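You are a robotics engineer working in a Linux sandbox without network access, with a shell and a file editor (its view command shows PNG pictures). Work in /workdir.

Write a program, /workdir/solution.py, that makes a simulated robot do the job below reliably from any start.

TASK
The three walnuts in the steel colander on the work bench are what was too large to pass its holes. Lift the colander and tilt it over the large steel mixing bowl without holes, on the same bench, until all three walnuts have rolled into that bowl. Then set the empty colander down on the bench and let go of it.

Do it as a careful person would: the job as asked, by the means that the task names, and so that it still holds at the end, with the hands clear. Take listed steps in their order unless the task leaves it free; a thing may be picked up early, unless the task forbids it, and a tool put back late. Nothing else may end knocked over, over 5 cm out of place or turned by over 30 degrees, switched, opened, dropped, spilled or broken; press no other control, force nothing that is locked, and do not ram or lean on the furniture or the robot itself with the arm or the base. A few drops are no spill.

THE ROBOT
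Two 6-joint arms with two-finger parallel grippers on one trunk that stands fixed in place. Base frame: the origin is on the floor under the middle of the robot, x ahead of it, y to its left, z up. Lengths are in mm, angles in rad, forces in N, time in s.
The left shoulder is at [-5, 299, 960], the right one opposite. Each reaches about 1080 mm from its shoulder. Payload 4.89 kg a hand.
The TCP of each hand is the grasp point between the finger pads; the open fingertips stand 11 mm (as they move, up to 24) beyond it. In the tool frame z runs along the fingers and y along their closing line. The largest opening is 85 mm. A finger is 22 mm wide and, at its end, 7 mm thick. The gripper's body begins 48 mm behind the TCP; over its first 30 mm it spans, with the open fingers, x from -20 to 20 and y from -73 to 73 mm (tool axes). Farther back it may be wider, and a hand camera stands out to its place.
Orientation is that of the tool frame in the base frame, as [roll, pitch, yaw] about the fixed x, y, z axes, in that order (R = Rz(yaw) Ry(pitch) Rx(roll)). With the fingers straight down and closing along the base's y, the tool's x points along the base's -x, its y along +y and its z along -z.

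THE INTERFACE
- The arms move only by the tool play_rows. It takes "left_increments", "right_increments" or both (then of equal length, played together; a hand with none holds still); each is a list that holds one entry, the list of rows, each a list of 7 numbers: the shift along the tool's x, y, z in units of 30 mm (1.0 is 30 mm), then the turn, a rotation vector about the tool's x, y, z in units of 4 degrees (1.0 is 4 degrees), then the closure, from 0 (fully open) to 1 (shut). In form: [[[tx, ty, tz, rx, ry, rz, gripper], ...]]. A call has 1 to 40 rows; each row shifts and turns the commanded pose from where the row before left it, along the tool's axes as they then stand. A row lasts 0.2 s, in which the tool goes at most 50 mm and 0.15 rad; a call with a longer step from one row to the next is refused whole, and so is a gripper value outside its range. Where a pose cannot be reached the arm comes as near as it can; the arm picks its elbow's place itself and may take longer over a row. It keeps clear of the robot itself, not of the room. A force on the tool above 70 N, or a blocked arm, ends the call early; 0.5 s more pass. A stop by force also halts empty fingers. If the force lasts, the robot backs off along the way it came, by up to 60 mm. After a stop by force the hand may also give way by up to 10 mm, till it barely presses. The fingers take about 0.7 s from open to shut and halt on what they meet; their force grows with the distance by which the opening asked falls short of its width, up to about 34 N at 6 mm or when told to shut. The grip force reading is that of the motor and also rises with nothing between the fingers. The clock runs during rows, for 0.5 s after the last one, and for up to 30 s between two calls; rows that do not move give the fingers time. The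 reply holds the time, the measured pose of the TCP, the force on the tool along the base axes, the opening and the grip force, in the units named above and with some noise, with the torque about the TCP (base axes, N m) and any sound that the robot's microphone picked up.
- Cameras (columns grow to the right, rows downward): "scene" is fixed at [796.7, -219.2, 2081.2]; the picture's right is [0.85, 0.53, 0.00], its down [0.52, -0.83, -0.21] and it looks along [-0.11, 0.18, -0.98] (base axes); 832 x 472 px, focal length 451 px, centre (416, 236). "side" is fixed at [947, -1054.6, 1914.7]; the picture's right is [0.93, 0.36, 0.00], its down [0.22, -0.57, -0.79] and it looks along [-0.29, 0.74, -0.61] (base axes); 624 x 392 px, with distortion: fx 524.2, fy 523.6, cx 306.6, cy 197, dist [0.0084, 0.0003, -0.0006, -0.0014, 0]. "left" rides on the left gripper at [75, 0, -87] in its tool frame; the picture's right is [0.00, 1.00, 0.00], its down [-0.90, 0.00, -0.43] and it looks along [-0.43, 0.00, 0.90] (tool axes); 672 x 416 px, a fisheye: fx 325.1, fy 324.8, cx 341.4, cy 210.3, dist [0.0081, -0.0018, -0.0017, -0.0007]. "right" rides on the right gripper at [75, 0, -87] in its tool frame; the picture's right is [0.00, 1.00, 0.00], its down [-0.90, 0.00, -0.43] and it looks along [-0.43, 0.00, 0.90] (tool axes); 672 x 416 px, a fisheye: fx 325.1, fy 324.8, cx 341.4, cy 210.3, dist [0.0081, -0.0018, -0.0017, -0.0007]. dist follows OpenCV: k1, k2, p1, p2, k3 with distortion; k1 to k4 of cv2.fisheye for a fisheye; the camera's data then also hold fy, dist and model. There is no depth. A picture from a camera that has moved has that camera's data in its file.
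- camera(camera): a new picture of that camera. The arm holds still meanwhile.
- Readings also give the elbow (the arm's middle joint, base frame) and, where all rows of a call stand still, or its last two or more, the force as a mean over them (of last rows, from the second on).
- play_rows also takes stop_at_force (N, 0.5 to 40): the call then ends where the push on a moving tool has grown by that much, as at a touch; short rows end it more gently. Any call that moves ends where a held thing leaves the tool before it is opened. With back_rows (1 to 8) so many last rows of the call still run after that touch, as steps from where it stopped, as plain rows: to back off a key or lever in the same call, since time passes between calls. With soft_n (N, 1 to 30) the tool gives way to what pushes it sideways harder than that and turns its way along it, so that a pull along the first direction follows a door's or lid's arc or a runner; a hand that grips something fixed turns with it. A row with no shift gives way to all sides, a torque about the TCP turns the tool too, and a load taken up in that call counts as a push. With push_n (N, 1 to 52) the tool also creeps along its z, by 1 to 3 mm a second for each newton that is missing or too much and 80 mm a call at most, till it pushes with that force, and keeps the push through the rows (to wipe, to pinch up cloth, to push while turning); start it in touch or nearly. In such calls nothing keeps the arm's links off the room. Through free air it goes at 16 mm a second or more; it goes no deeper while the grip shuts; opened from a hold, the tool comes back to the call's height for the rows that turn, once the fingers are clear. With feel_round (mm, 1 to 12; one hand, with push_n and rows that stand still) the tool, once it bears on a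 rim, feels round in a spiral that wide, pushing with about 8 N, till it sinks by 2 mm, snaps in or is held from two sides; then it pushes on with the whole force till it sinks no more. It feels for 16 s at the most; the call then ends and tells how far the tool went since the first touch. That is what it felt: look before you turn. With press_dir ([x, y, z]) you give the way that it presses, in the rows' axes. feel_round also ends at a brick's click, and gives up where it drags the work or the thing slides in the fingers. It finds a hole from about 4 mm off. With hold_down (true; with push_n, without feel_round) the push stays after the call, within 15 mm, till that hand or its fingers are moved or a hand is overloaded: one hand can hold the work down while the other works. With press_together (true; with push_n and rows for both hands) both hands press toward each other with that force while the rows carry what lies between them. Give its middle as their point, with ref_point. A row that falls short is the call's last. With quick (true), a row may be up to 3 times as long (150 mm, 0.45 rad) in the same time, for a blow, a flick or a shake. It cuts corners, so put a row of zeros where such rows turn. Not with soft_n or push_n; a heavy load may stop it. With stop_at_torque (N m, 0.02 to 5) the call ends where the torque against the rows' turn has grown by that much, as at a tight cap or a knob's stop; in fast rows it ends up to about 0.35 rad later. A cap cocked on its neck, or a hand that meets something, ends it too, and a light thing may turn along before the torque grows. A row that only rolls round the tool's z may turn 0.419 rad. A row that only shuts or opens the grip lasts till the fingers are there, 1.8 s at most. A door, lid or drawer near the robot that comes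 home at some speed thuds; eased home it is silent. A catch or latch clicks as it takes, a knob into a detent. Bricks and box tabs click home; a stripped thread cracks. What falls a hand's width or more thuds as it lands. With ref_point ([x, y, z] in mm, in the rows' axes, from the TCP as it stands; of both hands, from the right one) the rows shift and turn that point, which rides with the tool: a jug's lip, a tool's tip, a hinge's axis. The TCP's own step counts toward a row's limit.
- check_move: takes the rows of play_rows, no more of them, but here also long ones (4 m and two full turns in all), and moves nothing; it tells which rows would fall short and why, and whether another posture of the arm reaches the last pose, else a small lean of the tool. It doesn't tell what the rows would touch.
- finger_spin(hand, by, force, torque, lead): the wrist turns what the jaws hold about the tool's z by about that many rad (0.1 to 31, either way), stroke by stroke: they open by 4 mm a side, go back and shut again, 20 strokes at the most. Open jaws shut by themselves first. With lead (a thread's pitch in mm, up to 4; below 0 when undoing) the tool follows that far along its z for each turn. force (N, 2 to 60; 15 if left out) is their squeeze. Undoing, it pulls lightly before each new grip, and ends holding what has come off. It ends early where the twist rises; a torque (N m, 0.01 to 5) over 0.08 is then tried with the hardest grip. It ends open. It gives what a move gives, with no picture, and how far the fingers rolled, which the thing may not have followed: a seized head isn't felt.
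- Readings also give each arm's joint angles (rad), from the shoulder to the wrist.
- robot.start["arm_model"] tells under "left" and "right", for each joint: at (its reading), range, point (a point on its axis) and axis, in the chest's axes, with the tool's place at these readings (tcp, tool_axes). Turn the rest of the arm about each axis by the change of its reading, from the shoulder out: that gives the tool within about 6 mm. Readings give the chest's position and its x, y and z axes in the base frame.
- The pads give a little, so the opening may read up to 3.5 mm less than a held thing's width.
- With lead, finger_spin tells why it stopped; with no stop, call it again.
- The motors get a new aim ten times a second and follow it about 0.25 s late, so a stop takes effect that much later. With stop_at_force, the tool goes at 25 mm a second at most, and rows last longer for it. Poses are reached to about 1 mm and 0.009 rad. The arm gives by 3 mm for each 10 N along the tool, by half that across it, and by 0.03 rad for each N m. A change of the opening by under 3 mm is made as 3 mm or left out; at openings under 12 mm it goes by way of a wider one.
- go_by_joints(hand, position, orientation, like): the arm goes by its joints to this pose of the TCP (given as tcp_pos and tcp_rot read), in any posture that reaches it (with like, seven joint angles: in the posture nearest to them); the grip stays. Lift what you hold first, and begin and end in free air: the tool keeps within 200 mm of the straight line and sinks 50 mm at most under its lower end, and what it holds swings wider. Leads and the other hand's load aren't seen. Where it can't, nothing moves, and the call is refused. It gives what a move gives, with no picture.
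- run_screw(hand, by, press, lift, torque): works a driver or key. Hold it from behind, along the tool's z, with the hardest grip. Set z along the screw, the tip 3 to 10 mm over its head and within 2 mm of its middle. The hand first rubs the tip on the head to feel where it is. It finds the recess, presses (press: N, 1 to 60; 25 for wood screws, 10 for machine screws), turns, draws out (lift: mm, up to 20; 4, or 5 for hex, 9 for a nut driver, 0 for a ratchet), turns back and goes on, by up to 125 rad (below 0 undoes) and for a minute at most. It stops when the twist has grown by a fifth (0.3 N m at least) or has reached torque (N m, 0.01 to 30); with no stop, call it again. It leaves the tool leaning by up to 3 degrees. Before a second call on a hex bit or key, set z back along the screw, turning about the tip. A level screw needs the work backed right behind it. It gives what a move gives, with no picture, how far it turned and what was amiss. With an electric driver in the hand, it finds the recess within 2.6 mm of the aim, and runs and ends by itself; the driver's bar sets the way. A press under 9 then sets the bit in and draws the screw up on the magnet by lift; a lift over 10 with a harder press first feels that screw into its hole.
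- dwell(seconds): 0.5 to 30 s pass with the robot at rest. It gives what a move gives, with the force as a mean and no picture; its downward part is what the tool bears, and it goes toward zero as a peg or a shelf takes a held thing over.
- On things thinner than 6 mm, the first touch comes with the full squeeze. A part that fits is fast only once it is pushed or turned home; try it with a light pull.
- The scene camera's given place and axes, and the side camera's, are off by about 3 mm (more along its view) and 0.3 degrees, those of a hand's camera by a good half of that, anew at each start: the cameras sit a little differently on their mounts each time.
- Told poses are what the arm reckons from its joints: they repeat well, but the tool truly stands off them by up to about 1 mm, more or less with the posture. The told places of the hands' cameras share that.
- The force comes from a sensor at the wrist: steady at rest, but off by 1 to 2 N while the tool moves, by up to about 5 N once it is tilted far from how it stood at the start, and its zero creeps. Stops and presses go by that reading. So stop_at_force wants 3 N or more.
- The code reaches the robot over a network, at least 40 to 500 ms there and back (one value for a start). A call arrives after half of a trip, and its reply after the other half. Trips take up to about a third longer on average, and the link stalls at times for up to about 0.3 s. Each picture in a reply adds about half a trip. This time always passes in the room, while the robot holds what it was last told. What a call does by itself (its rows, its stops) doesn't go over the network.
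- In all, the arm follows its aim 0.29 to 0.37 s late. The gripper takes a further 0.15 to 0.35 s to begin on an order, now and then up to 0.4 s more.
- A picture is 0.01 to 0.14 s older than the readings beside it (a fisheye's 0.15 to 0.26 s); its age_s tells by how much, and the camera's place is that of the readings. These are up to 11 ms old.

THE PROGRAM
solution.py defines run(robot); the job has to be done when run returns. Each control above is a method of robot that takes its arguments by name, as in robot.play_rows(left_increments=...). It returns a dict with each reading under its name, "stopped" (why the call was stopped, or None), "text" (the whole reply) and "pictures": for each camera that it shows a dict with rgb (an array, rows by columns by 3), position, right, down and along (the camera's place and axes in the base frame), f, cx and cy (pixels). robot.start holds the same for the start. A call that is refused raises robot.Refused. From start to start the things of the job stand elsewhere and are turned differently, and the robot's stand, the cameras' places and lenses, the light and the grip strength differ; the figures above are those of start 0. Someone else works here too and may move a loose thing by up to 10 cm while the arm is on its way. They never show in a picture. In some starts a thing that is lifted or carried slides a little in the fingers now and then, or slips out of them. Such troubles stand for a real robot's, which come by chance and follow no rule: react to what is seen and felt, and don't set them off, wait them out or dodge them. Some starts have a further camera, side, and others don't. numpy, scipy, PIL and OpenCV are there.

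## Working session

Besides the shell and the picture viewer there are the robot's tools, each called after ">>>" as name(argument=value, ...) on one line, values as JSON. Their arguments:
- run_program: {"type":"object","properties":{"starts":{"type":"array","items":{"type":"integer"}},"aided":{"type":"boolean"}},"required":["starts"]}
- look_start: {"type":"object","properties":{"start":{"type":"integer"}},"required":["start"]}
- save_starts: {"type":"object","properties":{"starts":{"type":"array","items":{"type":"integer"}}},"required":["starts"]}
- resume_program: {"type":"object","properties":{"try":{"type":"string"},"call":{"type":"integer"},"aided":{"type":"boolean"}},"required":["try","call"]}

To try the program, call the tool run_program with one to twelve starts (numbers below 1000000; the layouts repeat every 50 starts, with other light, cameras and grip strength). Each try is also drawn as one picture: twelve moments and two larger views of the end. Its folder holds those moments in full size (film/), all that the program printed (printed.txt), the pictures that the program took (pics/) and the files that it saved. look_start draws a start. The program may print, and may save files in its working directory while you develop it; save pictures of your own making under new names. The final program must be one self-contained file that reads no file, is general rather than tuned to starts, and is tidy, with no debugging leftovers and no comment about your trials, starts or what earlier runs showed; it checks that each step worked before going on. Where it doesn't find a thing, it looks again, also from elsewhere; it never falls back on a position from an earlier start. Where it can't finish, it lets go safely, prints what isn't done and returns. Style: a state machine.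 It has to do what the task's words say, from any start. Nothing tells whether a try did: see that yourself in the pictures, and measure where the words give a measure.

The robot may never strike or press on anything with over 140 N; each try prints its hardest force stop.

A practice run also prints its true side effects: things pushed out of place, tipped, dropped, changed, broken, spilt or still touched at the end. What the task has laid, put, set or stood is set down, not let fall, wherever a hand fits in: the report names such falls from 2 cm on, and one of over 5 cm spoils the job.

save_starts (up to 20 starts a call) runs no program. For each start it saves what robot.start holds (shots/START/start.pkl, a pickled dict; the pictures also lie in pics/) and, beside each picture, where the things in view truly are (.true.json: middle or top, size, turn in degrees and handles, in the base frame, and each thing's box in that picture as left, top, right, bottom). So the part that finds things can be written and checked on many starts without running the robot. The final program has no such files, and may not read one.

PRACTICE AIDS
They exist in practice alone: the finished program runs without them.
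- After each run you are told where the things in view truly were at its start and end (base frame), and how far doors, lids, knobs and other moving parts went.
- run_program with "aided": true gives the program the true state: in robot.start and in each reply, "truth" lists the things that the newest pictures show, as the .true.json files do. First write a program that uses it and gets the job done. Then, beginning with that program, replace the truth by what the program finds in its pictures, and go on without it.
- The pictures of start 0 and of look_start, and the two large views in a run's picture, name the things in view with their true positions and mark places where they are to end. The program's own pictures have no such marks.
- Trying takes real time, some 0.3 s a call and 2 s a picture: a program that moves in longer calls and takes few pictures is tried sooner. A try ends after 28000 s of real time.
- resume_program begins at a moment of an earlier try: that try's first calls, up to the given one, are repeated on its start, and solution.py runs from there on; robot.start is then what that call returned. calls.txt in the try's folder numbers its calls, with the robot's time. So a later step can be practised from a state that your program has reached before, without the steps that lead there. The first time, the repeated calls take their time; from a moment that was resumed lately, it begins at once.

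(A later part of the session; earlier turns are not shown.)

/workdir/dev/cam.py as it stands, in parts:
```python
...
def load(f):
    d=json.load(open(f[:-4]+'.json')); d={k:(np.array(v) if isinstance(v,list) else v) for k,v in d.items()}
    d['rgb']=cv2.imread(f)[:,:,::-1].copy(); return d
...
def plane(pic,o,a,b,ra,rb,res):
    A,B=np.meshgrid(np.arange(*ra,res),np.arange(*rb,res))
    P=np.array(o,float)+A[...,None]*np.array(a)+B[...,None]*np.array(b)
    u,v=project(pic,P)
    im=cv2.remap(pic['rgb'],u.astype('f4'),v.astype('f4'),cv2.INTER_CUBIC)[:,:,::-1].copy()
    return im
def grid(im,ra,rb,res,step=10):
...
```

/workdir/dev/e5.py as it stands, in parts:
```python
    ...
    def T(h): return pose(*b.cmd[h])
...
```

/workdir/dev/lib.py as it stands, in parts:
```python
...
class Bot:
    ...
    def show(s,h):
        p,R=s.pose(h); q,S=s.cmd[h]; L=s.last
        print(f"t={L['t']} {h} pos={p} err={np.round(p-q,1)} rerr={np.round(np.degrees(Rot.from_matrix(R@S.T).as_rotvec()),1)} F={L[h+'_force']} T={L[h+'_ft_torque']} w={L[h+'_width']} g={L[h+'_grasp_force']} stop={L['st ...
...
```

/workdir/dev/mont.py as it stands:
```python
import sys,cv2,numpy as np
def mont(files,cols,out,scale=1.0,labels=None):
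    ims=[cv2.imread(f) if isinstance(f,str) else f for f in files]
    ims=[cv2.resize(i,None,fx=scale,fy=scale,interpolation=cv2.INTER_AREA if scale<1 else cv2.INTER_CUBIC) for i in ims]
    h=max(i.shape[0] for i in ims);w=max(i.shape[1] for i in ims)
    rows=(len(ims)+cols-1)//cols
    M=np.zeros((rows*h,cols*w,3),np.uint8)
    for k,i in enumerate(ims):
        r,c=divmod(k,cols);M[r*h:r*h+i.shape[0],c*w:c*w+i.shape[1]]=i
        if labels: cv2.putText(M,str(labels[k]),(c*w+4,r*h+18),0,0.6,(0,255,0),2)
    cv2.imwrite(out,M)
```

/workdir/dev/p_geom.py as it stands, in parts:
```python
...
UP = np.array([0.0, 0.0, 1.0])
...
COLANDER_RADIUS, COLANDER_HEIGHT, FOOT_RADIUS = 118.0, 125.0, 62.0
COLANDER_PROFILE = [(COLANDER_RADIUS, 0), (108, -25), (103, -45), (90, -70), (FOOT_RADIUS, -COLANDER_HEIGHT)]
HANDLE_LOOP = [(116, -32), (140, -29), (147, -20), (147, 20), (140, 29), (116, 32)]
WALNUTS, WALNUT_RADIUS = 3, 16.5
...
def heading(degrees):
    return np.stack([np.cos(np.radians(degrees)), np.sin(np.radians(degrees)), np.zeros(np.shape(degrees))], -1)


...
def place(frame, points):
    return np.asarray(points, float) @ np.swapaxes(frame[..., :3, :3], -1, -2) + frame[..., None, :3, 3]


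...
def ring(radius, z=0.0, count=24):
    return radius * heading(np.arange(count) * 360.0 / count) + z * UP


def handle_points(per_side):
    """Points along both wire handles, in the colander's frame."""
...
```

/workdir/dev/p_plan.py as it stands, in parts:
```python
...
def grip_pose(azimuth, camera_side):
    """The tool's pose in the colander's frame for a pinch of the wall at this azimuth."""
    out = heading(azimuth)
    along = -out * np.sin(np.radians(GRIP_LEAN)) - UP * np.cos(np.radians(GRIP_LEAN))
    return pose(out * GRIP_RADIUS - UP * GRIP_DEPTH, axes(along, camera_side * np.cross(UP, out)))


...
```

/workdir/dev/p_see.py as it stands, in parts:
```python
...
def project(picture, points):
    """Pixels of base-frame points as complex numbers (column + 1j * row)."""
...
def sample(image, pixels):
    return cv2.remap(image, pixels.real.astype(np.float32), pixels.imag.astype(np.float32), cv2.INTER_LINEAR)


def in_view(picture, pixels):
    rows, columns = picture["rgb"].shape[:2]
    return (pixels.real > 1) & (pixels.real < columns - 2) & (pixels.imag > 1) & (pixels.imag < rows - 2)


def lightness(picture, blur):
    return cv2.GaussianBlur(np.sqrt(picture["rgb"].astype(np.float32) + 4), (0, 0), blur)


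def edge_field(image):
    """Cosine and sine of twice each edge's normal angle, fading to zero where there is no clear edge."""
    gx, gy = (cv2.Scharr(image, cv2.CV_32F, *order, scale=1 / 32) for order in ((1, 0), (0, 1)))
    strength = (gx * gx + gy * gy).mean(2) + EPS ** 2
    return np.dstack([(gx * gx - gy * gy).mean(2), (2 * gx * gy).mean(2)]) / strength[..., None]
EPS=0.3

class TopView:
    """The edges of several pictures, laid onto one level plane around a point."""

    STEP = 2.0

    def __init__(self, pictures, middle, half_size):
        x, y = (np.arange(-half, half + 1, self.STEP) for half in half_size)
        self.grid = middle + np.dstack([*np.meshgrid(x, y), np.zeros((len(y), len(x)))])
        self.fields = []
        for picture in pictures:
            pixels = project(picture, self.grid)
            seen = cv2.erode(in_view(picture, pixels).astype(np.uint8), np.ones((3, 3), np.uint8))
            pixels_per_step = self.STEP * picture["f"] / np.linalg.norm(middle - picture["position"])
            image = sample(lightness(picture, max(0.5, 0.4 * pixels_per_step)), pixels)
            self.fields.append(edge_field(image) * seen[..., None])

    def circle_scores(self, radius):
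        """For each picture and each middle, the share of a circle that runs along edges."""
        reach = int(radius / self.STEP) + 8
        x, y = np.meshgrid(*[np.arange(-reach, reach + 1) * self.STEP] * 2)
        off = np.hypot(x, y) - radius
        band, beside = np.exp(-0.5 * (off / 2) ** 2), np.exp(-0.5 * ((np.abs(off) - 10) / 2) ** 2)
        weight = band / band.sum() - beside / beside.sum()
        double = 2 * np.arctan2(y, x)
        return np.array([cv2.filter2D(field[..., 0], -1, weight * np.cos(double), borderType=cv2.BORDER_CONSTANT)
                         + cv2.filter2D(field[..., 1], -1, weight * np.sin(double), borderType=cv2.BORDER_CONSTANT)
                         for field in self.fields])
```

```bash
cd /workdir/dev; cat > t_see.py <<'E'
exec(open('p_geom.py').read());exec(open('p_see.py').read())
import pickle,time,json,sys
np.set_printoptions(precision=2,suppress=True,linewidth=170)
for EPS in (0.15,0.3):
 for name,R,H in(('colander',115.5,124),('colander',117,124),('mixer bowl',99,149)):
  rows=[];F=[]
  for i in range(40):
    S=pickle.load(open(f'../shots/{i}/start.pkl','rb'));T=json.load(open(f'../shots/{i}/pics/000_scene.true.json'))['things']
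    t=[x for x in T if x['name']==name][0];c=np.array(t['centre'])-(18.5*heading(t['yaw']) if R<100 else 0)
    v=TopView([S['pictures'][k] for k in('scene','side','left','right')],np.array([800,0,910.+H]),(450,800))
    sc=v.circle_scores(R); near=np.linalg.norm(v.grid[...,:2]-c[:2],axis=2)<30
    ker=cv2.getStructuringElement(cv2.MORPH_ELLIPSE,(7,7))
    d=np.array([cv2.GaussianBlur(cv2.dilate(s,ker),(0,0),1.5) for s in sc])
    row=[]
    for s in (sc[0],d[[0,2,3]].sum(0),d.sum(0)):
        k=np.unravel_index(np.argmax(np.where(near,s,-9)),s.shape)
        row+=[s[k],s[~near].max(),*(v.grid[k]-c)[:2]]
    if row[1]>0.4: k=np.unravel_index(np.argmax(np.where(near,-9,sc[0])),s.shape);F.append((i,(v.grid[k]-T[0]['centre'])[:2].tolist()))
    rows.append(row)
  rows=np.array(rows);print(EPS,name,R,F[:6]);print(rows.min(0));print(np.median(rows,0));print(rows.max(0))
E
time python3 t_see.py
```

```text
0.15 colander 115.5 []
[  0.48   0.16 -10.    -8.     0.9    0.35  -6.    -4.     1.36   0.45  -6.    -4.  ]
[ 0.58  0.23  0.   -2.    1.21  0.43 -2.    0.    1.58  0.52 -2.    0.  ]
[ 0.66  0.31  8.   10.    1.41  0.56  2.    6.    1.89  0.74  2.    4.  ]
0.15 colander 117 []
[  0.48   0.16 -10.    -8.     0.95   0.36  -6.    -4.     1.39   0.45  -4.    -4.  ]
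[ 0.58  0.22  0.   -2.    1.24  0.43  0.    0.    1.67  0.52  0.    0.  ]
[ 0.68  0.26  6.   10.    1.41  0.56  4.    6.    1.95  0.72  2.    4.  ]
0.15 mixer bowl 99 [(7, [398.0, 272.0]), (30, [398.0, 276.0]), (32, [388.0, 282.0])]
[  0.46   0.21 -11.5   -8.29   0.93   0.41  -4.64  -6.29   1.31   0.52  -4.55  -4.29]
[ 0.57  0.27 -0.21 -0.14  1.3   0.49 -0.98 -1.3   1.85  0.6  -1.4  -1.16]
[ 0.73  0.42  5.55 11.97  1.74  0.59  4.03  3.97  2.39  0.74  2.03  3.97]
0.3 colander 115.5 []
[  0.48   0.16 -10.    -8.     0.89   0.33  -6.    -4.     1.3    0.39  -6.    -2.  ]
[ 0.57  0.22  0.   -2.    1.18  0.39 -2.    0.    1.52  0.45 -2.    0.  ]
[ 0.66  0.29  8.   10.    1.4   0.5   2.    4.    1.86  0.67  2.    4.  ]
0.3 colander 117 []
[  0.47   0.14 -10.    -8.     0.92   0.33  -6.    -4.     1.32   0.39  -4.    -4.  ]
[ 0.57  0.21  0.   -2.    1.19  0.39  0.    0.    1.6   0.46  0.    0.  ]
[ 0.67  0.27  6.   10.    1.38  0.5   4.    6.    1.92  0.66  2.    4.  ]
0.3 mixer bowl 99 []
[  0.47   0.19 -11.5   -8.29   0.92   0.34  -4.55  -6.29   1.25   0.46  -4.55  -4.29]
[ 0.56  0.25 -0.21 -0.14  1.28  0.42 -0.98 -1.25  1.75  0.53 -1.4  -1.08]
[ 0.72  0.39  5.55 11.97  1.69  0.53  4.03  3.97  2.34  0.67  2.03  3.97]
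real	0m51.848s
user	0m51.743s
sys	0m1.731s
```

```bash
cd /workdir/dev; python3 -c "
exec(open('p_geom.py').read());exec(open('p_see.py').read())
from mont import *
import pickle
L=[];N=[]
for s,tags in ((2,('ready','inspect')),(3,('ready','inspect')),(4,('poured','inspect')),(8,('back','inspect'))):
    log=pickle.load(open(f'../runs/010_start{s}/log.pkl','rb'))
    for e in log:
        if e['tag'] in tags and e['cam']=='left':
            im=e['pic']['rgb'];f=cv2.GaussianBlur(im.astype('f4'),(0,0),2)+4
            w=np.log(f[...,0]/f[...,2])
            L+=[im[:,:,::-1],cv2.applyColorMap(np.clip(w*200,0,255).astype('u1'),cv2.COLORMAP_TURBO)];N+=[f\"{s} {e['tag']}\"]*2
mont(L,4,'m1.png',0.7,N)
"
```

```text
(no output)
```

View /workdir/dev/m1.png

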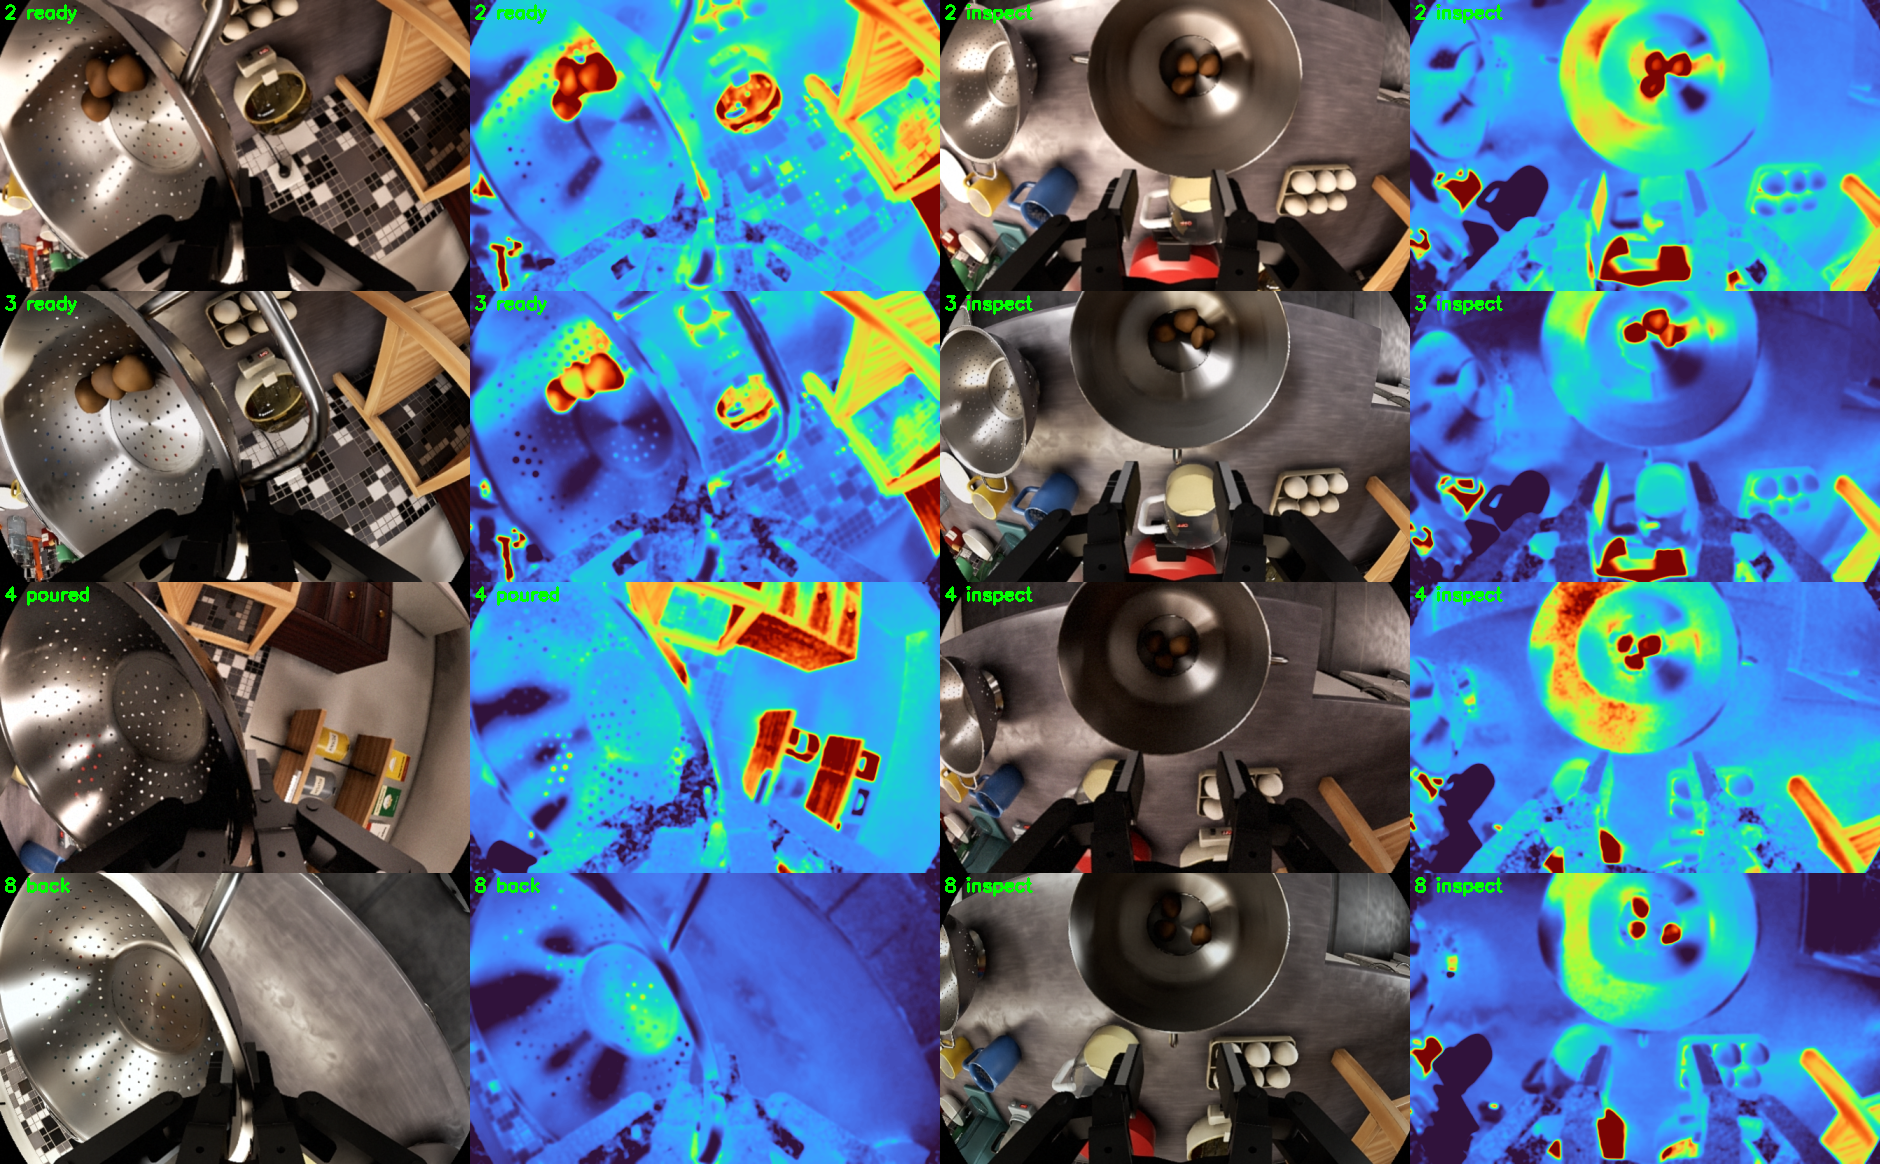

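```bash
cd /workdir/dev; python3 - <<'E'
s=open('p_see.py').read()
s=s[:s.index('def edge_field')]+'''def edge_field(image):
    """Cosine and sine of twice each edge's normal angle, fading to zero where there is no clear edge."""
    gx, gy = (cv2.Scharr(image, cv2.CV_32F, *order, scale=1 / 32) for order in ((1, 0), (0, 1)))
    strength = (gx * gx + gy * gy).mean(2) + 0.3 ** 2
    return np.dstack([(gx * gx - gy * gy).mean(2), (2 * gx * gy).mean(2)]) / strength[..., None]


def edge_support(field, curves):
    """How well each curve (a row of pixels) runs along edges, from -1 to 1."""
    direction = np.diff(curves, axis=1)
    normal = -(direction / (np.abs(direction) + 1e-9)) ** 2
    seen = sample(field, curves[:, :-1] + direction / 2)
    return (seen[..., 0] * normal.real + seen[..., 1] * normal.imag).mean(1)


def peak(scores):
    return np.unravel_index(np.argmax(scores), scores.shape)


class RimSearch:
    """Looks for a level circle of known radius and height in several pictures, each laid onto that plane."""

    STEP = 2.0

    def __init__(self, pictures, middle, half_size, radius):
        x, y = (np.arange(-half, half + 1, self.STEP) for half in np.add(half_size, 160))
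        self.grid = middle + np.dstack([*np.meshgrid(x, y), np.zeros((len(y), len(x)))])
        self.fields = [self.lay_flat(picture, middle) for picture in pictures]
        self.scores = [self.match_circle(field, radius) for field in self.fields]
        slack = cv2.getStructuringElement(cv2.MORPH_ELLIPSE, (7, 7))  # the cameras disagree by some mm
        total = sum(cv2.GaussianBlur(cv2.dilate(score, slack), (0, 0), 1.5) for score in self.scores)
        near = np.linalg.norm(self.grid - self.grid[peak(total)], axis=2)
        self.score, self.rival = total.max(), total[near > 30].max()
        self.found = self.score > max(0.35, 1.5 * self.rival)
        self.peaks = [peak(np.where(near < 14, score, -1)) for score in self.scores]
        weights = [max(score[at], 0.01) ** 3 / np.sum((self.grid[at] - picture["position"]) ** 2)
                   for picture, score, at in zip(pictures, self.scores, self.peaks)]
        self.middle = np.average([self.grid[at] for at in self.peaks], axis=0, weights=weights)

    def lay_flat(self, picture, middle):
        pixels = project(picture, self.grid)
        seen = cv2.erode(in_view(picture, pixels).astype(np.uint8), np.ones((3, 3), np.uint8))
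        pixels_per_step = self.STEP * picture["f"] / np.linalg.norm(middle - picture["position"])
        return edge_field(sample(lightness(picture, max(0.5, 0.4 * pixels_per_step)), pixels)) * seen[..., None]

    def match_circle(self, field, radius):
        reach = int(radius / self.STEP) + 8
        x, y = np.meshgrid(*[np.arange(-reach, reach + 1) * self.STEP] * 2)
        off = np.hypot(x, y) - radius
        band, beside = np.exp(-0.5 * (off / 2) ** 2), np.exp(-0.5 * ((np.abs(off) - 10) / 2) ** 2)
        kernel = (band / band.sum() - beside / beside.sum()) * np.exp(2j * np.arctan2(y, x))
        return sum(cv2.filter2D(field[..., i], -1, part, borderType=cv2.BORDER_CONSTANT)
                   for i, part in enumerate((kernel.real, kernel.imag)))

    def handle_yaw(self):
        """The bearing of the colander's handles on this rim, or None if they don't show."""
        yaws = np.arange(-90, 90)
        support = np.zeros(len(yaws))
        for loop in np.split(handle_points(30) @ [1, 1j, 0] / self.STEP, 2):
            turned = loop * np.exp(1j * np.radians(yaws))[:, None]
            for field, (row, column) in zip(self.fields, self.peaks):
                support += edge_support(cv2.GaussianBlur(field, (0, 0), 1), turned + column + 1j * row)
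        self.hs=support
        return yaws[support.argmax()] if support.max() > 0.4 else None


def fit_colander(picture, tool, guess):
    """The pose of the colander between the fingers, from its flange's two edges in the hand's picture, or None."""
    field = edge_field(lightness(picture, 1.0))
    edges = [ring(COLANDER_RADIUS, -2, 120), ring(COLANDER_RADIUS - 6, -1, 120)]
    random = np.random.default_rng(0)
    best = np.linalg.inv(tool) @ guess[None]
    for spread, blur in ((1, 8), (0.5, 6), (0.25, 4), (0.12, 3), (0.06, 2), (0.03, 2)):
        slides = np.tile(np.eye(4), (1200, 1, 1))
        slides[:, :3, :3] = Rotation.from_rotvec(random.normal(0, spread, (1200, 3)) * [0.08, 0.2, 0.08]).as_matrix()
        slides[:, :3, 3] = random.normal(0, spread, (1200, 3)) * [3, 4, 8]
        tried = np.vstack([best, slides @ np.resize(best, slides.shape)])
        blurred = cv2.GaussianBlur(field, (0, 0), blur)
        support = sum(edge_support(blurred, project(picture, place(tool @ tried, edge))) for edge in edges) / 2
        best = tried[np.argsort(-support)[:20]]
    fit_colander.s=support.max()
    return tool @ best[0] if support.max() > 0.1 else None


def count_walnuts(picture, spots):
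    """How many brown blobs of a walnut's size show at the spots where a walnut's middle could be."""
    colour = cv2.GaussianBlur(picture["rgb"].astype(np.float32), (0, 0), 2) + 4
    warmth = np.log(colour[..., 0] / colour[..., 2])
    spots = spots[in_view(picture, project(picture, spots))]
    if not len(spots):
        return 0
    pixels = project(picture, spots)[:, None]
    size = WALNUT_RADIUS * picture["f"] / np.linalg.norm(spots - picture["position"], axis=1)[:, None]
    circle = np.exp(2j * np.pi * np.arange(16) / 16)
    inside = sample(warmth, pixels + size * np.r_[0.2 * circle[::4], 0.5 * circle])
    around = pixels + 1.4 * size * circle
    around = np.where(in_view(picture, around), sample(warmth, around), warmth.max())
    contrast = np.quantile(inside, 0.25, axis=1) - np.maximum(np.quantile(around, 0.3, axis=1), np.median(inside))
    count = 0
    count_walnuts.c=[]
    while contrast.max() > 0.1:
        best = contrast.argmax()
        count_walnuts.c.append(round(float(contrast[best]),2))
        contrast[np.abs(pixels - pixels[best])[:, 0] < 1.4 * size[best]] = 0
        count += 1
    return count


def spots_on(profile):
    """Points every few mm on the surface of revolution with this (radius, z) profile."""
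    radii, heights = np.transpose(profile)
    length = np.r_[0, np.cumsum(np.hypot(np.diff(radii), np.diff(heights)))]
    at = np.arange(0, length[-1], 3.0)
    return np.vstack([ring(r, z, int(2 * r) + 1) for r, z in zip(np.interp(at, length, radii), np.interp(at, length, heights))])


COLANDER_SPOTS = spots_on([(0, -91), (46, -91), (76, -60), (87, -38)])
BOWL_SPOTS = spots_on([(0, -131), (50, -131), (66, -115)])


'''
open('p_see.py','w').write(s)
E
cat > t_see2.py <<'E'
exec(open('p_geom.py').read());exec(open('p_see.py').read());exec(open('p_plan.py').read())
import pickle,time,glob,re
from mont import *
np.set_printoptions(precision=2,suppress=True,linewidth=170)
L=[]
for d in sorted(glob.glob('../runs/010*')):
    log=pickle.load(open(d+'/log.pkl','rb')); print(d)
    phi=float(re.search(r'plan (\S+)',open(d+'/out.txt').read())[1]); grip=grip_pose(phi,1)
    for tag in('pre','down','raised','ready','poured','back','off','inspect'):
        E=[e for e in log if e['tag']==tag]; K=E[-1]['known']; c=K['colander']; w=K['mixer bowl']
        b=np.array(w['centre'])-18.5*heading(w['yaw']); b[2]=1059; cc=np.array([*c['centre'][:2],1034]); o=tag.ljust(8)
        if tag in('pre','off'):
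            r=RimSearch([e['pic'] for e in E],cc+[31,-20,0],(120,120),117); y=r.handle_yaw()
            o+=f" col {(r.middle-cc)[:2].round()} {r.score:.2f}/{r.rival:.2f} yaw {y-c['yaw']} {r.hs.max():.2f}/{r.hs[np.abs(np.arange(-90,90)-y)>10].max():.2f}"
            count_walnuts(E[0]['pic'],COLANDER_SPOTS+r.middle);o+=f' {count_walnuts.c}'
        if tag in('pre','raised','ready','inspect'):
            r=RimSearch([e['pic'] for e in E if e['cam']!='side'],b+[31,-20,0],(120,120),99)
            o+=f" bowl {(r.middle-b)[:2].round()} {r.score:.2f}/{r.rival:.2f} {np.array([s[p] for s,p in zip(r.scores,r.peaks)])}"
            if tag=='inspect': count_walnuts(E[0]['pic'],BOWL_SPOTS+r.middle);o+=f' {count_walnuts.c}'
        if tag in('down','raised','ready','poured','back'):
            tool=E[0]['tool'];t=time.time(); F=fit_colander(E[0]['pic'],tool,tool@np.linalg.inv(grip))
            o+=f" fit {fit_colander.s:.2f} {(tool[:3,:3].T@(place(F,[[0,0,-62.5]])[0]-c['centre'])).round()} tilt {np.degrees(np.arccos(F[2,2]))-c['tilt']:.1f}"
            count_walnuts(E[0]['pic'],place(F,COLANDER_SPOTS));o+=f' {count_walnuts.c}'
        print(o)
E
time python3 t_see2.py
```

```text
../runs/010_start2
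pre      col [ 6. -4.] 1.29/0.30 yaw 0.0 2.38/0.59 [0.91, 0.81, 0.68] bowl [ 3. -4.] 0.60/0.31 [0.01 0.16 0.44]
down     fit 0.39 [-3. -1. -2.] tilt 2.4 [1.0, 0.84, 0.7]
raised   bowl [ 3. -4.] 0.69/0.31 [0.1  0.17 0.45] fit 0.31 [-2. -2.  1.] tilt -0.0 [0.81, 0.75, 0.36, 0.17, 0.13, 0.12, 0.12, 0.1]
ready    bowl [ 2. -4.] 0.65/0.34 [0.05 0.23 0.38] fit 0.26 [-6. -7. 12.] tilt -0.7 [0.99, 0.93, 0.57, 0.38, 0.35, 0.3, 0.1]
poured   fit 0.19 [-5. -8. 13.] tilt -0.1 [0.16, 0.12, 0.1]
back     fit 0.24 [ -8. -11.  13.] tilt 2.6 [0.45, 0.43, 0.23, 0.18, 0.14, 0.1]
off      col [ 7. -2.] 0.34/0.15 yaw -30.0 0.45/0.39 [0.15, 0.12, 0.12, 0.11]
inspect  bowl [ 1. -0.] 0.64/0.38 [0.56 0.1 ] [0.85, 0.74, 0.72, 0.65, 0.28, 0.25, 0.19, 0.14]
../runs/010_start3
pre      col [ 4. -0.] 1.25/0.33 yaw 0.0 2.31/0.48 [0.78, 0.69, 0.64, 0.11] bowl [-1. -4.] 0.68/0.35 [0.01 0.14 0.58]
down     fit 0.34 [-2.  1. -2.] tilt 2.1 [0.86, 0.71, 0.67, 0.11]
raised   bowl [-1. -4.] 0.80/0.36 [0.01 0.22 0.58] fit 0.28 [  1. -10.  12.] tilt 2.9 [0.75, 0.74, 0.5, 0.24]
ready    bowl [ 0. -4.] 0.76/0.29 [0.04 0.26 0.5 ] fit 0.29 [-1.  1.  3.] tilt 1.0 [0.87, 0.83, 0.53, 0.4, 0.27, 0.14, 0.12]
poured   fit 0.20 [-1. -7.  4.] tilt -0.0 [0.14, 0.12]
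back     fit 0.28 [ 0. -9. 11.] tilt 2.8 [0.25, 0.19, 0.15, 0.12]
off      col [3. 0.] 0.46/0.18 yaw -1.0 0.77/0.19 [0.17, 0.12, 0.11, 0.1]
inspect  bowl [-1. -0.] 0.80/0.47 [0.51 0.3 ] [1.21, 0.87, 0.78, 0.57, 0.23, 0.14, 0.12, 0.12]
../runs/010_start4
pre      col [ 1. -2.] 1.15/0.30 yaw 0.0 2.30/0.25 [1.0, 0.97, 0.73] bowl [1. 1.] 0.70/0.35 [0.06 0.16 0.5 ]
down     fit 0.34 [-1.  2.  1.] tilt 1.3 [1.01, 0.98, 0.73, 0.1]
raised   bowl [ 1. -0.] 0.72/0.26 [0.   0.22 0.51] fit 0.33 [-1.  2.  2.] tilt -0.2 [0.73, 0.65, 0.59, 0.16]
ready    bowl [2. 2.] 0.74/0.29 [0.04 0.28 0.42] fit 0.30 [-1.  3.  1.] tilt 1.3 [1.07, 0.96, 0.94, 0.59, 0.31, 0.23, 0.22, 0.15, 0.14]
poured   fit 0.27 [-1. -3.  6.] tilt -0.8 [0.13, 0.12]
back     fit 0.33 [-2.  1.  1.] tilt -0.7 [0.43, 0.15, 0.14]Traceback (most recent call last):
  File "/workdir/dev/t_see2.py", line 14, in <module>
    o+=f" col {(r.middle-cc)[:2].round()} {r.score:.2f}/{r.rival:.2f} yaw {y-c['yaw']} {r.hs.max():.2f}/{r.hs[np.abs(np.arange(-90,90)-y)>10].max():.2f}"
                                                                           ~^~~~~~~~~
TypeError: unsupported operand type(s) for -: 'NoneType' and 'float'

real	0m4.182s
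user	0m4.062s
sys	0m0.446s
```

```bash
cd /workdir/dev; cat > t_see3.py <<'E'
exec(open('p_geom.py').read());exec(open('p_see.py').read());exec(open('p_plan.py').read())
import pickle,time,glob,re
from mont import *
np.set_printoptions(precision=2,suppress=True,linewidth=200)
L=[];prof=[]
for d in sorted(glob.glob('../runs/010*')):
    log=pickle.load(open(d+'/log.pkl','rb'))
    phi=float(re.search(r'plan (\S+)',open(d+'/out.txt').read())[1]); grip=grip_pose(phi,1)
    for e in log:
        if e['cam']!='left': continue
        c=e['known']['colander'];cc=np.array([*c['centre'][:2],1034])
        if e['tag'] in('pre','off'):
            f=edge_field(lightness(e['pic'],0.8)); rs=np.arange(104,124,1.)
            best=max(((lambda s:(np.sum(s**2),s))(edge_support(f,project(e['pic'],np.array([ring(r,0,120) for r in rs])+cc+[dx,dy,0]))) for dx in range(-8,9) for dy in range(-8,9)),key=lambda x:x[0])[1]
            prof.append(best)
        if (d[-1],e['tag']) in(('2','back'),('2','off'),('3','raised'),('4','back'),('4','off'),('6','poured')):
            im=(255*(e['pic']['rgb'][:,:,::-1]/255)**.7).astype('u1').copy()
            if e['tag']!='off':
                F=fit_colander(e['pic'],e['tool'],e['tool']@np.linalg.inv(grip))
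                for r,z in((118,-2),(112,-1),(50,-108)):
                    for p in project(e['pic'],place(F,ring(r,z,120))): cv2.circle(im,(int(p.real),int(p.imag)),1,(0,255,0),-1)
            L.append(im)
print(rs);print(np.array(prof)[:6]);print(np.mean(prof,0));mont(L,3,'m1.png',0.95)
E
python3 t_see3.py
```

```text
[104. 105. 106. 107. 108. 109. 110. 111. 112. 113. 114. 115. 116. 117. 118. 119. 120. 121. 122. 123.]
[[0.24 0.28 0.32 0.34 0.36 0.33 0.29 0.25 0.25 0.29 0.34 0.4  0.49 0.5  0.48 0.55 0.52 0.51 0.48 0.3 ]
 [0.3  0.36 0.4  0.39 0.36 0.31 0.27 0.24 0.28 0.31 0.38 0.38 0.46 0.47 0.46 0.56 0.54 0.42 0.39 0.26]
 [0.21 0.25 0.33 0.35 0.35 0.34 0.31 0.28 0.25 0.28 0.34 0.4  0.52 0.55 0.51 0.53 0.53 0.57 0.51 0.33]
 [0.23 0.28 0.3  0.32 0.33 0.29 0.27 0.23 0.27 0.33 0.39 0.42 0.5  0.51 0.45 0.49 0.57 0.62 0.54 0.38]
 [0.26 0.28 0.31 0.33 0.33 0.3  0.29 0.34 0.39 0.45 0.47 0.33 0.25 0.45 0.57 0.61 0.63 0.51 0.21 0.14]
 [0.2  0.25 0.29 0.32 0.38 0.38 0.43 0.53 0.59 0.44 0.21 0.29 0.44 0.59 0.62 0.56 0.34 0.27 0.21 0.16]]
[0.22 0.27 0.3  0.33 0.37 0.36 0.35 0.36 0.37 0.34 0.31 0.35 0.43 0.5  0.49 0.5  0.46 0.44 0.36 0.24]
```

View /workdir/dev/m1.png

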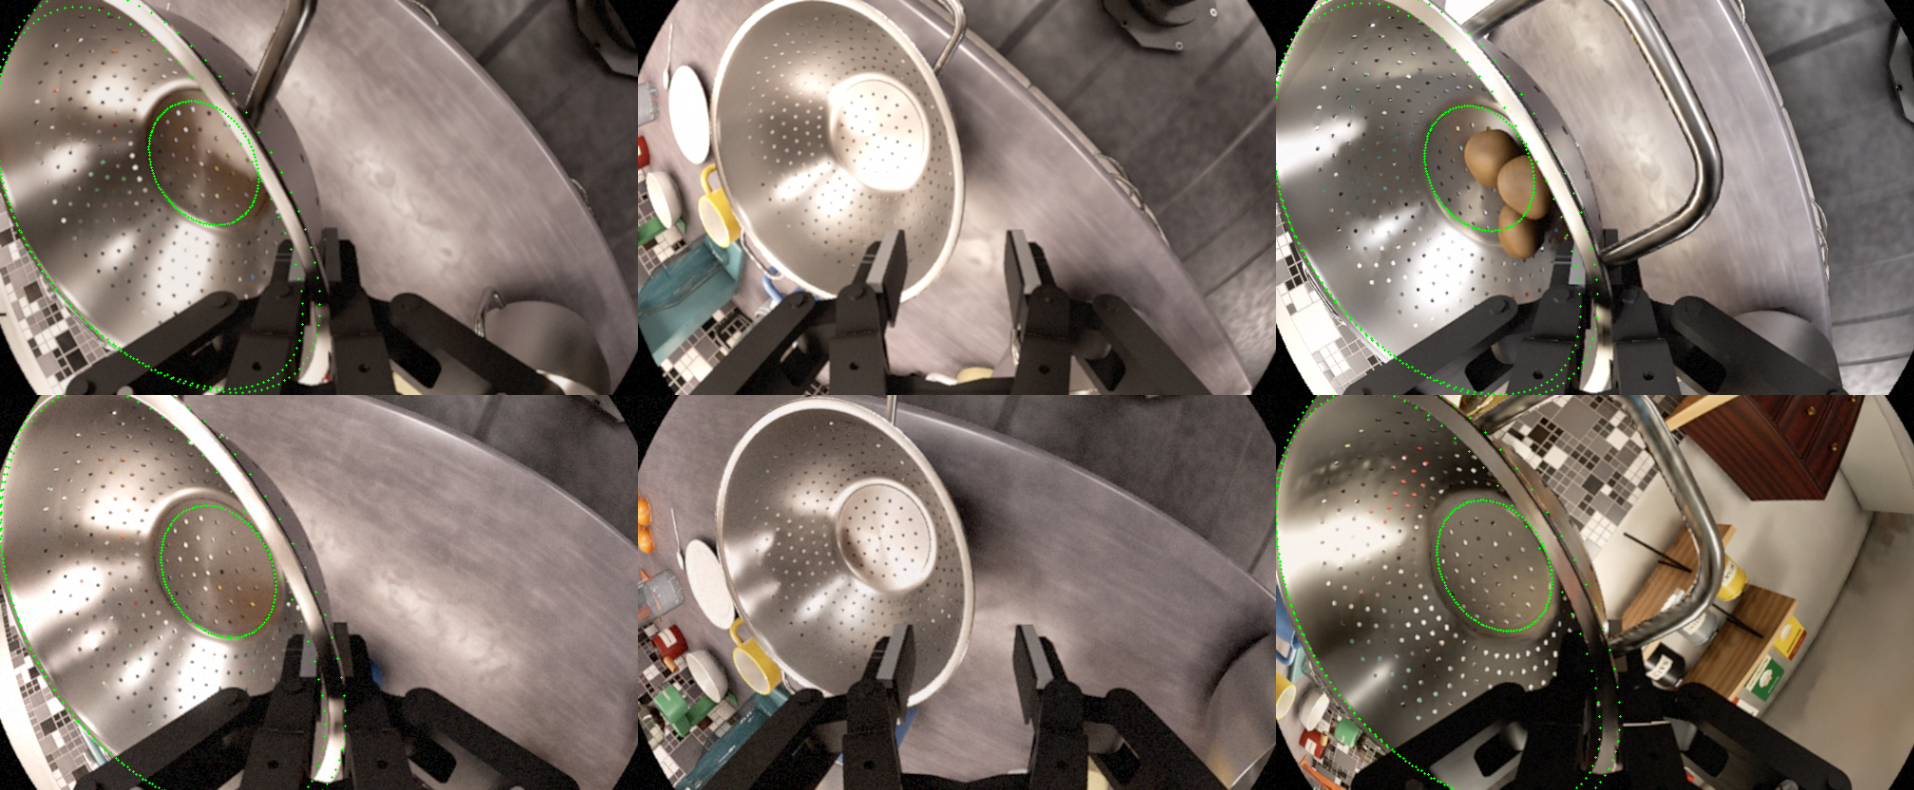

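```bash
cd /workdir/dev; cat > t_cal.py <<'E'
exec(open('p_geom.py').read());exec(open('p_see.py').read());exec(open('p_plan.py').read())
import pickle,time,glob,re
from mont import *
np.set_printoptions(precision=2,suppress=True,linewidth=220)
D=[]
for d in sorted(glob.glob('../runs/010*')):
    for e in pickle.load(open(d+'/log.pkl','rb')):
        if e['cam']=='left' and e['tag'] in('pre','down','off'):
            c=e['known']['colander'];D.append([e['pic'],cv2.GaussianBlur(edge_field(lightness(e['pic'],0.8)),(0,0),1.2),np.array([*c['centre'][:2],1035.])])
M=[(118.3,-2),(113,-1.5),(52,-108)]
g=np.mgrid[-7:7.1:1,-7:7.1:1,-5:5.1:1].reshape(3,-1).T
for it in range(2):
    C=[]
    for p,f,c in D:
        s=sum(edge_support(f,project(p,ring(r,z,120)+c+g[:,None])) for r,z in M[:2]); C.append(c+g[s.argmax()])
    print(np.array([k-d[2] for k,d in zip(C,D)]).T)
    ims=[]
    for (r0,z0),w in(((116,-2),8),((53,-106),10)):
        rs=np.arange(r0-w,r0+w+.1,.5);zs=np.arange(z0+w,z0-w-.1,-.5)
        P=np.array([ring(r,z,120) for z in zs for r in rs])
        S=np.mean([edge_support(f,project(p,P+c)) for (p,f,_),c in zip(D,C)],0).reshape(len(zs),-1)
        from scipy.ndimage import maximum_filter
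        print([(float(rs[j]),float(zs[i]),round(float(S[i,j]),2)) for i,j in np.argwhere((S==maximum_filter(S,5))&(S>.7*S.max()))])
    break
E
python3 t_cal.py
```

```text
[[ 4.  4.  4.  0.  2.  0. -1.  0. -2. -2. -2. -3.  0.  1.  1. -2. -1. -2. -1. -1. -2.]
 [-3. -3. -1. -1. -1. -1.  0.  0. -1. -2. -2. -2. -1.  0. -1.  0.  1.  0. -1. -1. -1.]
 [-3. -4. -4.  1. -3.  1. -2. -4. -2. -5. -5. -5. -3. -4. -3. -1. -2. -1. -2. -2. -1.]]
[(119.0, 1.0, 0.45), (113.0, -1.5, 0.56), (117.0, -4.0, 0.42)]
[(58.0, -103.0, 0.5)]
```

```bash
cd /workdir/dev; python3 - <<'E'
s=open('p_see.py').read()
a=s.index('def fit_colander');b=s.index('def count_walnuts')
s=s[:a]+'''def colander_support(picture, field, frames):
    """How well the picture's edges bear out each pose: both flanks of the rolled rim and the floor's outline."""
    rim = place(frames, ring(COLANDER_RADIUS - COLANDER_BEAD, -COLANDER_BEAD, 120))
    pixels = project(picture, rim)
    across = 1j * np.gradient(pixels, axis=1)
    across *= COLANDER_BEAD * picture["f"] / np.linalg.norm(rim - picture["position"], axis=2) / (np.abs(across) + 1e-9)
    floor = project(picture, place(frames, ring(58, -105, 60)))
    return (edge_support(field, pixels + across) + edge_support(field, pixels - across) + edge_support(field, floor)) / 3


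def fit_held_colander(picture, tool, grip):
    """The tool's present pose in the colander's frame, as the hand's picture shows it near `grip`, or None."""
    field = edge_field(lightness(picture, 1.0))
    random = np.random.default_rng(0)
    best = np.linalg.inv(grip)[None]
    count = 1500
    for spread, blur in ((1, 10), (0.6, 7), (0.35, 5), (0.2, 3.5), (0.1, 2.5), (0.05, 2)):
        slides = np.tile(np.eye(4), (count, 1, 1))
        slides[:, :3, :3] = Rotation.from_rotvec(random.normal(0, spread, (count, 3)) * [0.06, 0.2, 0.06]).as_matrix()
        slides[:, :3, 3] = random.normal(0, spread, (count, 3)) * [1, 2.5, 6]
        tried = np.vstack([best, slides @ np.resize(best, slides.shape)])
        support = colander_support(picture, cv2.GaussianBlur(field, (0, 0), blur), tool @ tried)
        best = tried[np.argsort(-support)[:30]]
    fit_held_colander.s=support.max()
    return np.linalg.inv(best[0]) if support.max() > 0.1 else None


'''+s[b:]
s=s.replace("def __init__(self, pictures, middle, half_size, radius):","def __init__(self, pictures, middle, half_size, radius, bead):")
s=s.replace("self.grid = middle + np.dstack([*np.meshgrid(x, y), np.zeros((len(y), len(x)))])","self.grid = middle + np.dstack([*np.meshgrid(x, y), np.full((len(y), len(x)), -bead)])")
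s=s.replace("self.match_circle(field, radius) for","self.match_circle(field, radius, bead) for").replace("def match_circle(self, field, radius):","def match_circle(self, field, radius, bead):")
s=s.replace("off = np.hypot(x, y) - radius\n","off = np.abs(np.hypot(x, y) - radius + bead) - bead\n").replace("(np.abs(off) - 10) / 2","(off - 9) / 2")
s=s.replace("axis=0, weights=weights)","axis=0, weights=weights) + bead * UP")
open('p_see.py','w').write(s)
g=open('p_geom.py').read()
g=g.replace("HANDLE_LOOP =","COLANDER_BEAD, BOWL_BEAD = 3.0, 1.0  # half the thickness of each rim\nHANDLE_LOOP =",1)
open('p_geom.py','w').write(g)
t=open('t_see2.py').read()
t=t.replace("(120,120),117)","(120,120),118,3)").replace("(120,120),99)","(120,120),100,1)").replace("b[2]=1059","b[2]=1060").replace("1034","1035").replace("F=fit_colander(E[0]['pic'],tool,tool@np.linalg.inv(grip))","F=tool@np.linalg.inv(fit_held_colander(E[0]['pic'],tool,grip))").replace("fit_colander.s","fit_held_colander.s").replace("y=r.handle_yaw()","r.handle_yaw();y=r.hs.argmax()-90").replace("{count_walnuts.c}","{count_walnuts.c[:4]}")
open('t_see2.py','w').write(t)
E
time python3 t_see2.py | sed 's/0\./\./g'
```

```text
../runs/010_start2
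pre      col [ 3. -4.] 1.30/.26 yaw .0 2.80/.52 [.97, .81, .67, .3] bowl [ 3. -4.] .57/.29 [.01 .16 .42]
down     fit .32 [-2. -5.  .] tilt 1.7 [1.0, .87, .72]
raised   bowl [ 3. -4.] .65/.29 [.09 .16 .43] fit .30 [-2. -2.  2.] tilt -.4 [.81, .72, .36, .15]
ready    bowl [ 3. -5.] .62/.32 [.05 .22 .36] fit .23 [-8. -4.  5.] tilt -2.1 [.95, .92, .59, .38]
poured   fit .18 [-2. -7.  7.] tilt 1.8 [.16, .12, .11]
back     fit .23 [ -5. -1.  1.] tilt 2.2 [.45, .4, .35, .17]
off      col [ 3. -2.] .37/.15 yaw .0 .56/.23 [.14, .11, .1]
inspect  bowl [ 1. -.] .60/.36 [.52 .09] [.85, .74, .72, .64]
../runs/010_start3
pre      col [-1. -3.] 1.30/.31 yaw .0 2.91/.63 [.77, .67, .63, .13] bowl [ 1. -4.] .66/.34 [.01 .12 .57]
down     fit .31 [ 1. -2.  .] tilt 1.2 [.88, .71, .67, .11]
raised   bowl [ 1. -4.] .77/.34 [.01 .21 .56] fit .22 [-3.  1.  2.] tilt -.7 [.77, .74, .68, .25]
ready    bowl [ . -4.] .74/.28 [.04 .25 .49] fit .26 [ 2. -. -1.] tilt .1 [.87, .87, .51, .33]
poured   fit .24 [ 1. -1. -2.] tilt -.4 [.16, .11]
back     fit .22 [ . -. -.] tilt .1 [.26, .2, .12, .11]
off      col [-1. -2.] .39/.17 yaw .0 .89/.16 [.15, .11, .1]
inspect  bowl [-1. -.] .76/.45 [.48 .3 ] [1.21, .86, .78, .57]
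../runs/010_start4
pre      col [-1. -.] 1.40/.28 yaw .0 2.29/.23 [.98, .96, .72, .11] bowl [1. .] .67/.33 [.06 .16 .47]
down     fit .29 [. . 1.] tilt .7 [1.0, 1.0, .73, .11]
raised   bowl [ 1. -.] .68/.25 [.   .21 .48] fit .32 [-1. -2.  5.] tilt 1.4 [.71, .64, .59, .15]
ready    bowl [2. 2.] .71/.28 [.04 .27 .4 ] fit .28 [-3.  .  3.] tilt -.8 [1.04, .96, .95, .57]
poured   fit .28 [1. 1. .] tilt -.8 [.13, .12]
back     fit .32 [-1. -4.  6.] tilt 1.3 [.43, .15, .14]
off      col [-1. -2.] .47/.15 yaw -48.0 .23/.18 [.14]
inspect  bowl [1. 2.] .90/.21 [.54 .37] [.96, .87, .77, .21]
../runs/010_start5
pre      col [-2. -1.] 1.41/.29 yaw .0 2.33/.29 [1.07, .96, .78, .15] bowl [-1. -5.] .59/.30 [.1  .13 .38]
down     fit .30 [ 3. -.  2.] tilt .4 [1.12, 1.05, .79, .16]
raised   bowl [ . -3.] .47/.29 [.06 .16 .27] fit .32 [ . -.  4.] tilt .1 [.89, .76, .71, .11]
ready    bowl [ . -4.] .68/.34 [.04 .23 .46] fit .23 [-2. -.  4.] tilt -.6 [.94, .91, .89, .52]
poured   fit .21 [ 1.  . -.] tilt -.1 [.18, .11]
back     fit .33 [ 2. -4.  9.] tilt 1.3 [.4, .13, .11, .11]
off      col [-3.  .] .43/.17 yaw -86.0 .20/.19 [.17, .14, .14, .14]
inspect  bowl [-3. -.] .98/.31 [.49 .53] [1.04, 1.0, .55, .16]
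../runs/010_start6
pre      col [ . -3.] 1.30/.32 yaw .0 2.64/.47 [.71, .68, .63, .12] bowl [ . -3.] .76/.34 [.07 .21 .53]
down     fit .31 [ . -.  1.] tilt 1.1 [.93, .78, .68, .11]
raised   bowl [ 1. -2.] .68/.29 [.07 .09 .57] fit .25 [ . -6.  7.] tilt 2.2 [.83, .81, .79, .25]
ready    bowl [-1. -4.] .73/.30 [.02 .3  .44] fit .29 [ 3.  4. -1.] tilt .6 [.85, .78, .6, .17]
poured   fit .26 [1. 3. 1.] tilt -.5 [.15, .14, .13, .11]
back     fit .25 [-. -6.  7.] tilt 1.8 [.26, .23, .13, .13]
off      col [1. .] .41/.17 yaw .0 1.06/.28 [.16, .13, .13, .13]
inspect  bowl [1. 2.] .88/.51 [.54 .35] [.88, .74, .64, .31]
../runs/010_start7
pre      col [-3. -2.] 1.32/.32 yaw -1.0 2.04/.40 [1.14, 1.12, .77, .16] bowl [ 1. -2.] .73/.30 [.07 .18 .49]
down     fit .27 [ 2.  1. -2.] tilt .7 [1.12, 1.1, .76, .24]
raised   bowl [ 3. -2.] .57/.31 [.06 .11 .47] fit .29 [-1. -3.  4.] tilt 1.3 [.91, .8, .51, .35]
ready    bowl [ 3. -2.] .67/.38 [.03 .28 .37] fit .23 [ 1.  1. -.] tilt -1.1 [.97, .89, .87, .73]
poured   fit .22 [ 2.  1. -.] tilt -1.0 [.22, .18, .16, .15]
back     fit .31 [-. -4.  5.] tilt 2.0 [.62, .35, .29, .29]
off      col [-3. -2.] .41/.15 yaw -86.0 .14/.12 [.14, .14, .12, .11]
inspect  bowl [-1. -.] .78/.27 [.5  .29] [.97, .96, .8, .3]
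../runs/010_start8
pre      col [-1. -2.] 1.39/.33 yaw .0 2.87/.42 [.96, .93, .79, .16] bowl [1. 4.] .60/.26 [.   .11 .5 ]
down     fit .29 [ 2. -. -1.] tilt .9 [1.0, .97, .85, .11]
raised   bowl [1. 4.] .63/.28 [.   .13 .57] fit .26 [-. -5.  5.] tilt 2.0 [.85, .83, .81, .13]
ready    bowl [1. 3.] .68/.31 [.05 .22 .42] fit .28 [-6. -2.  3.] tilt -.8 [1.07, .92, .74, .3]
poured   fit .27 [-1.  1. -2.] tilt .0 []
back     fit .27 [ . -5.  5.] tilt 1.9 [.3, .16]
off      col [-3. -2.] .43/.15 yaw .0 .49/.13 [.12, .1]
inspect  bowl [1. .] .92/.28 [.46 .48] [1.02, .99, .88, .24]
real	0m11.425s
user	0m10.872s
sys	0m1.105s
```

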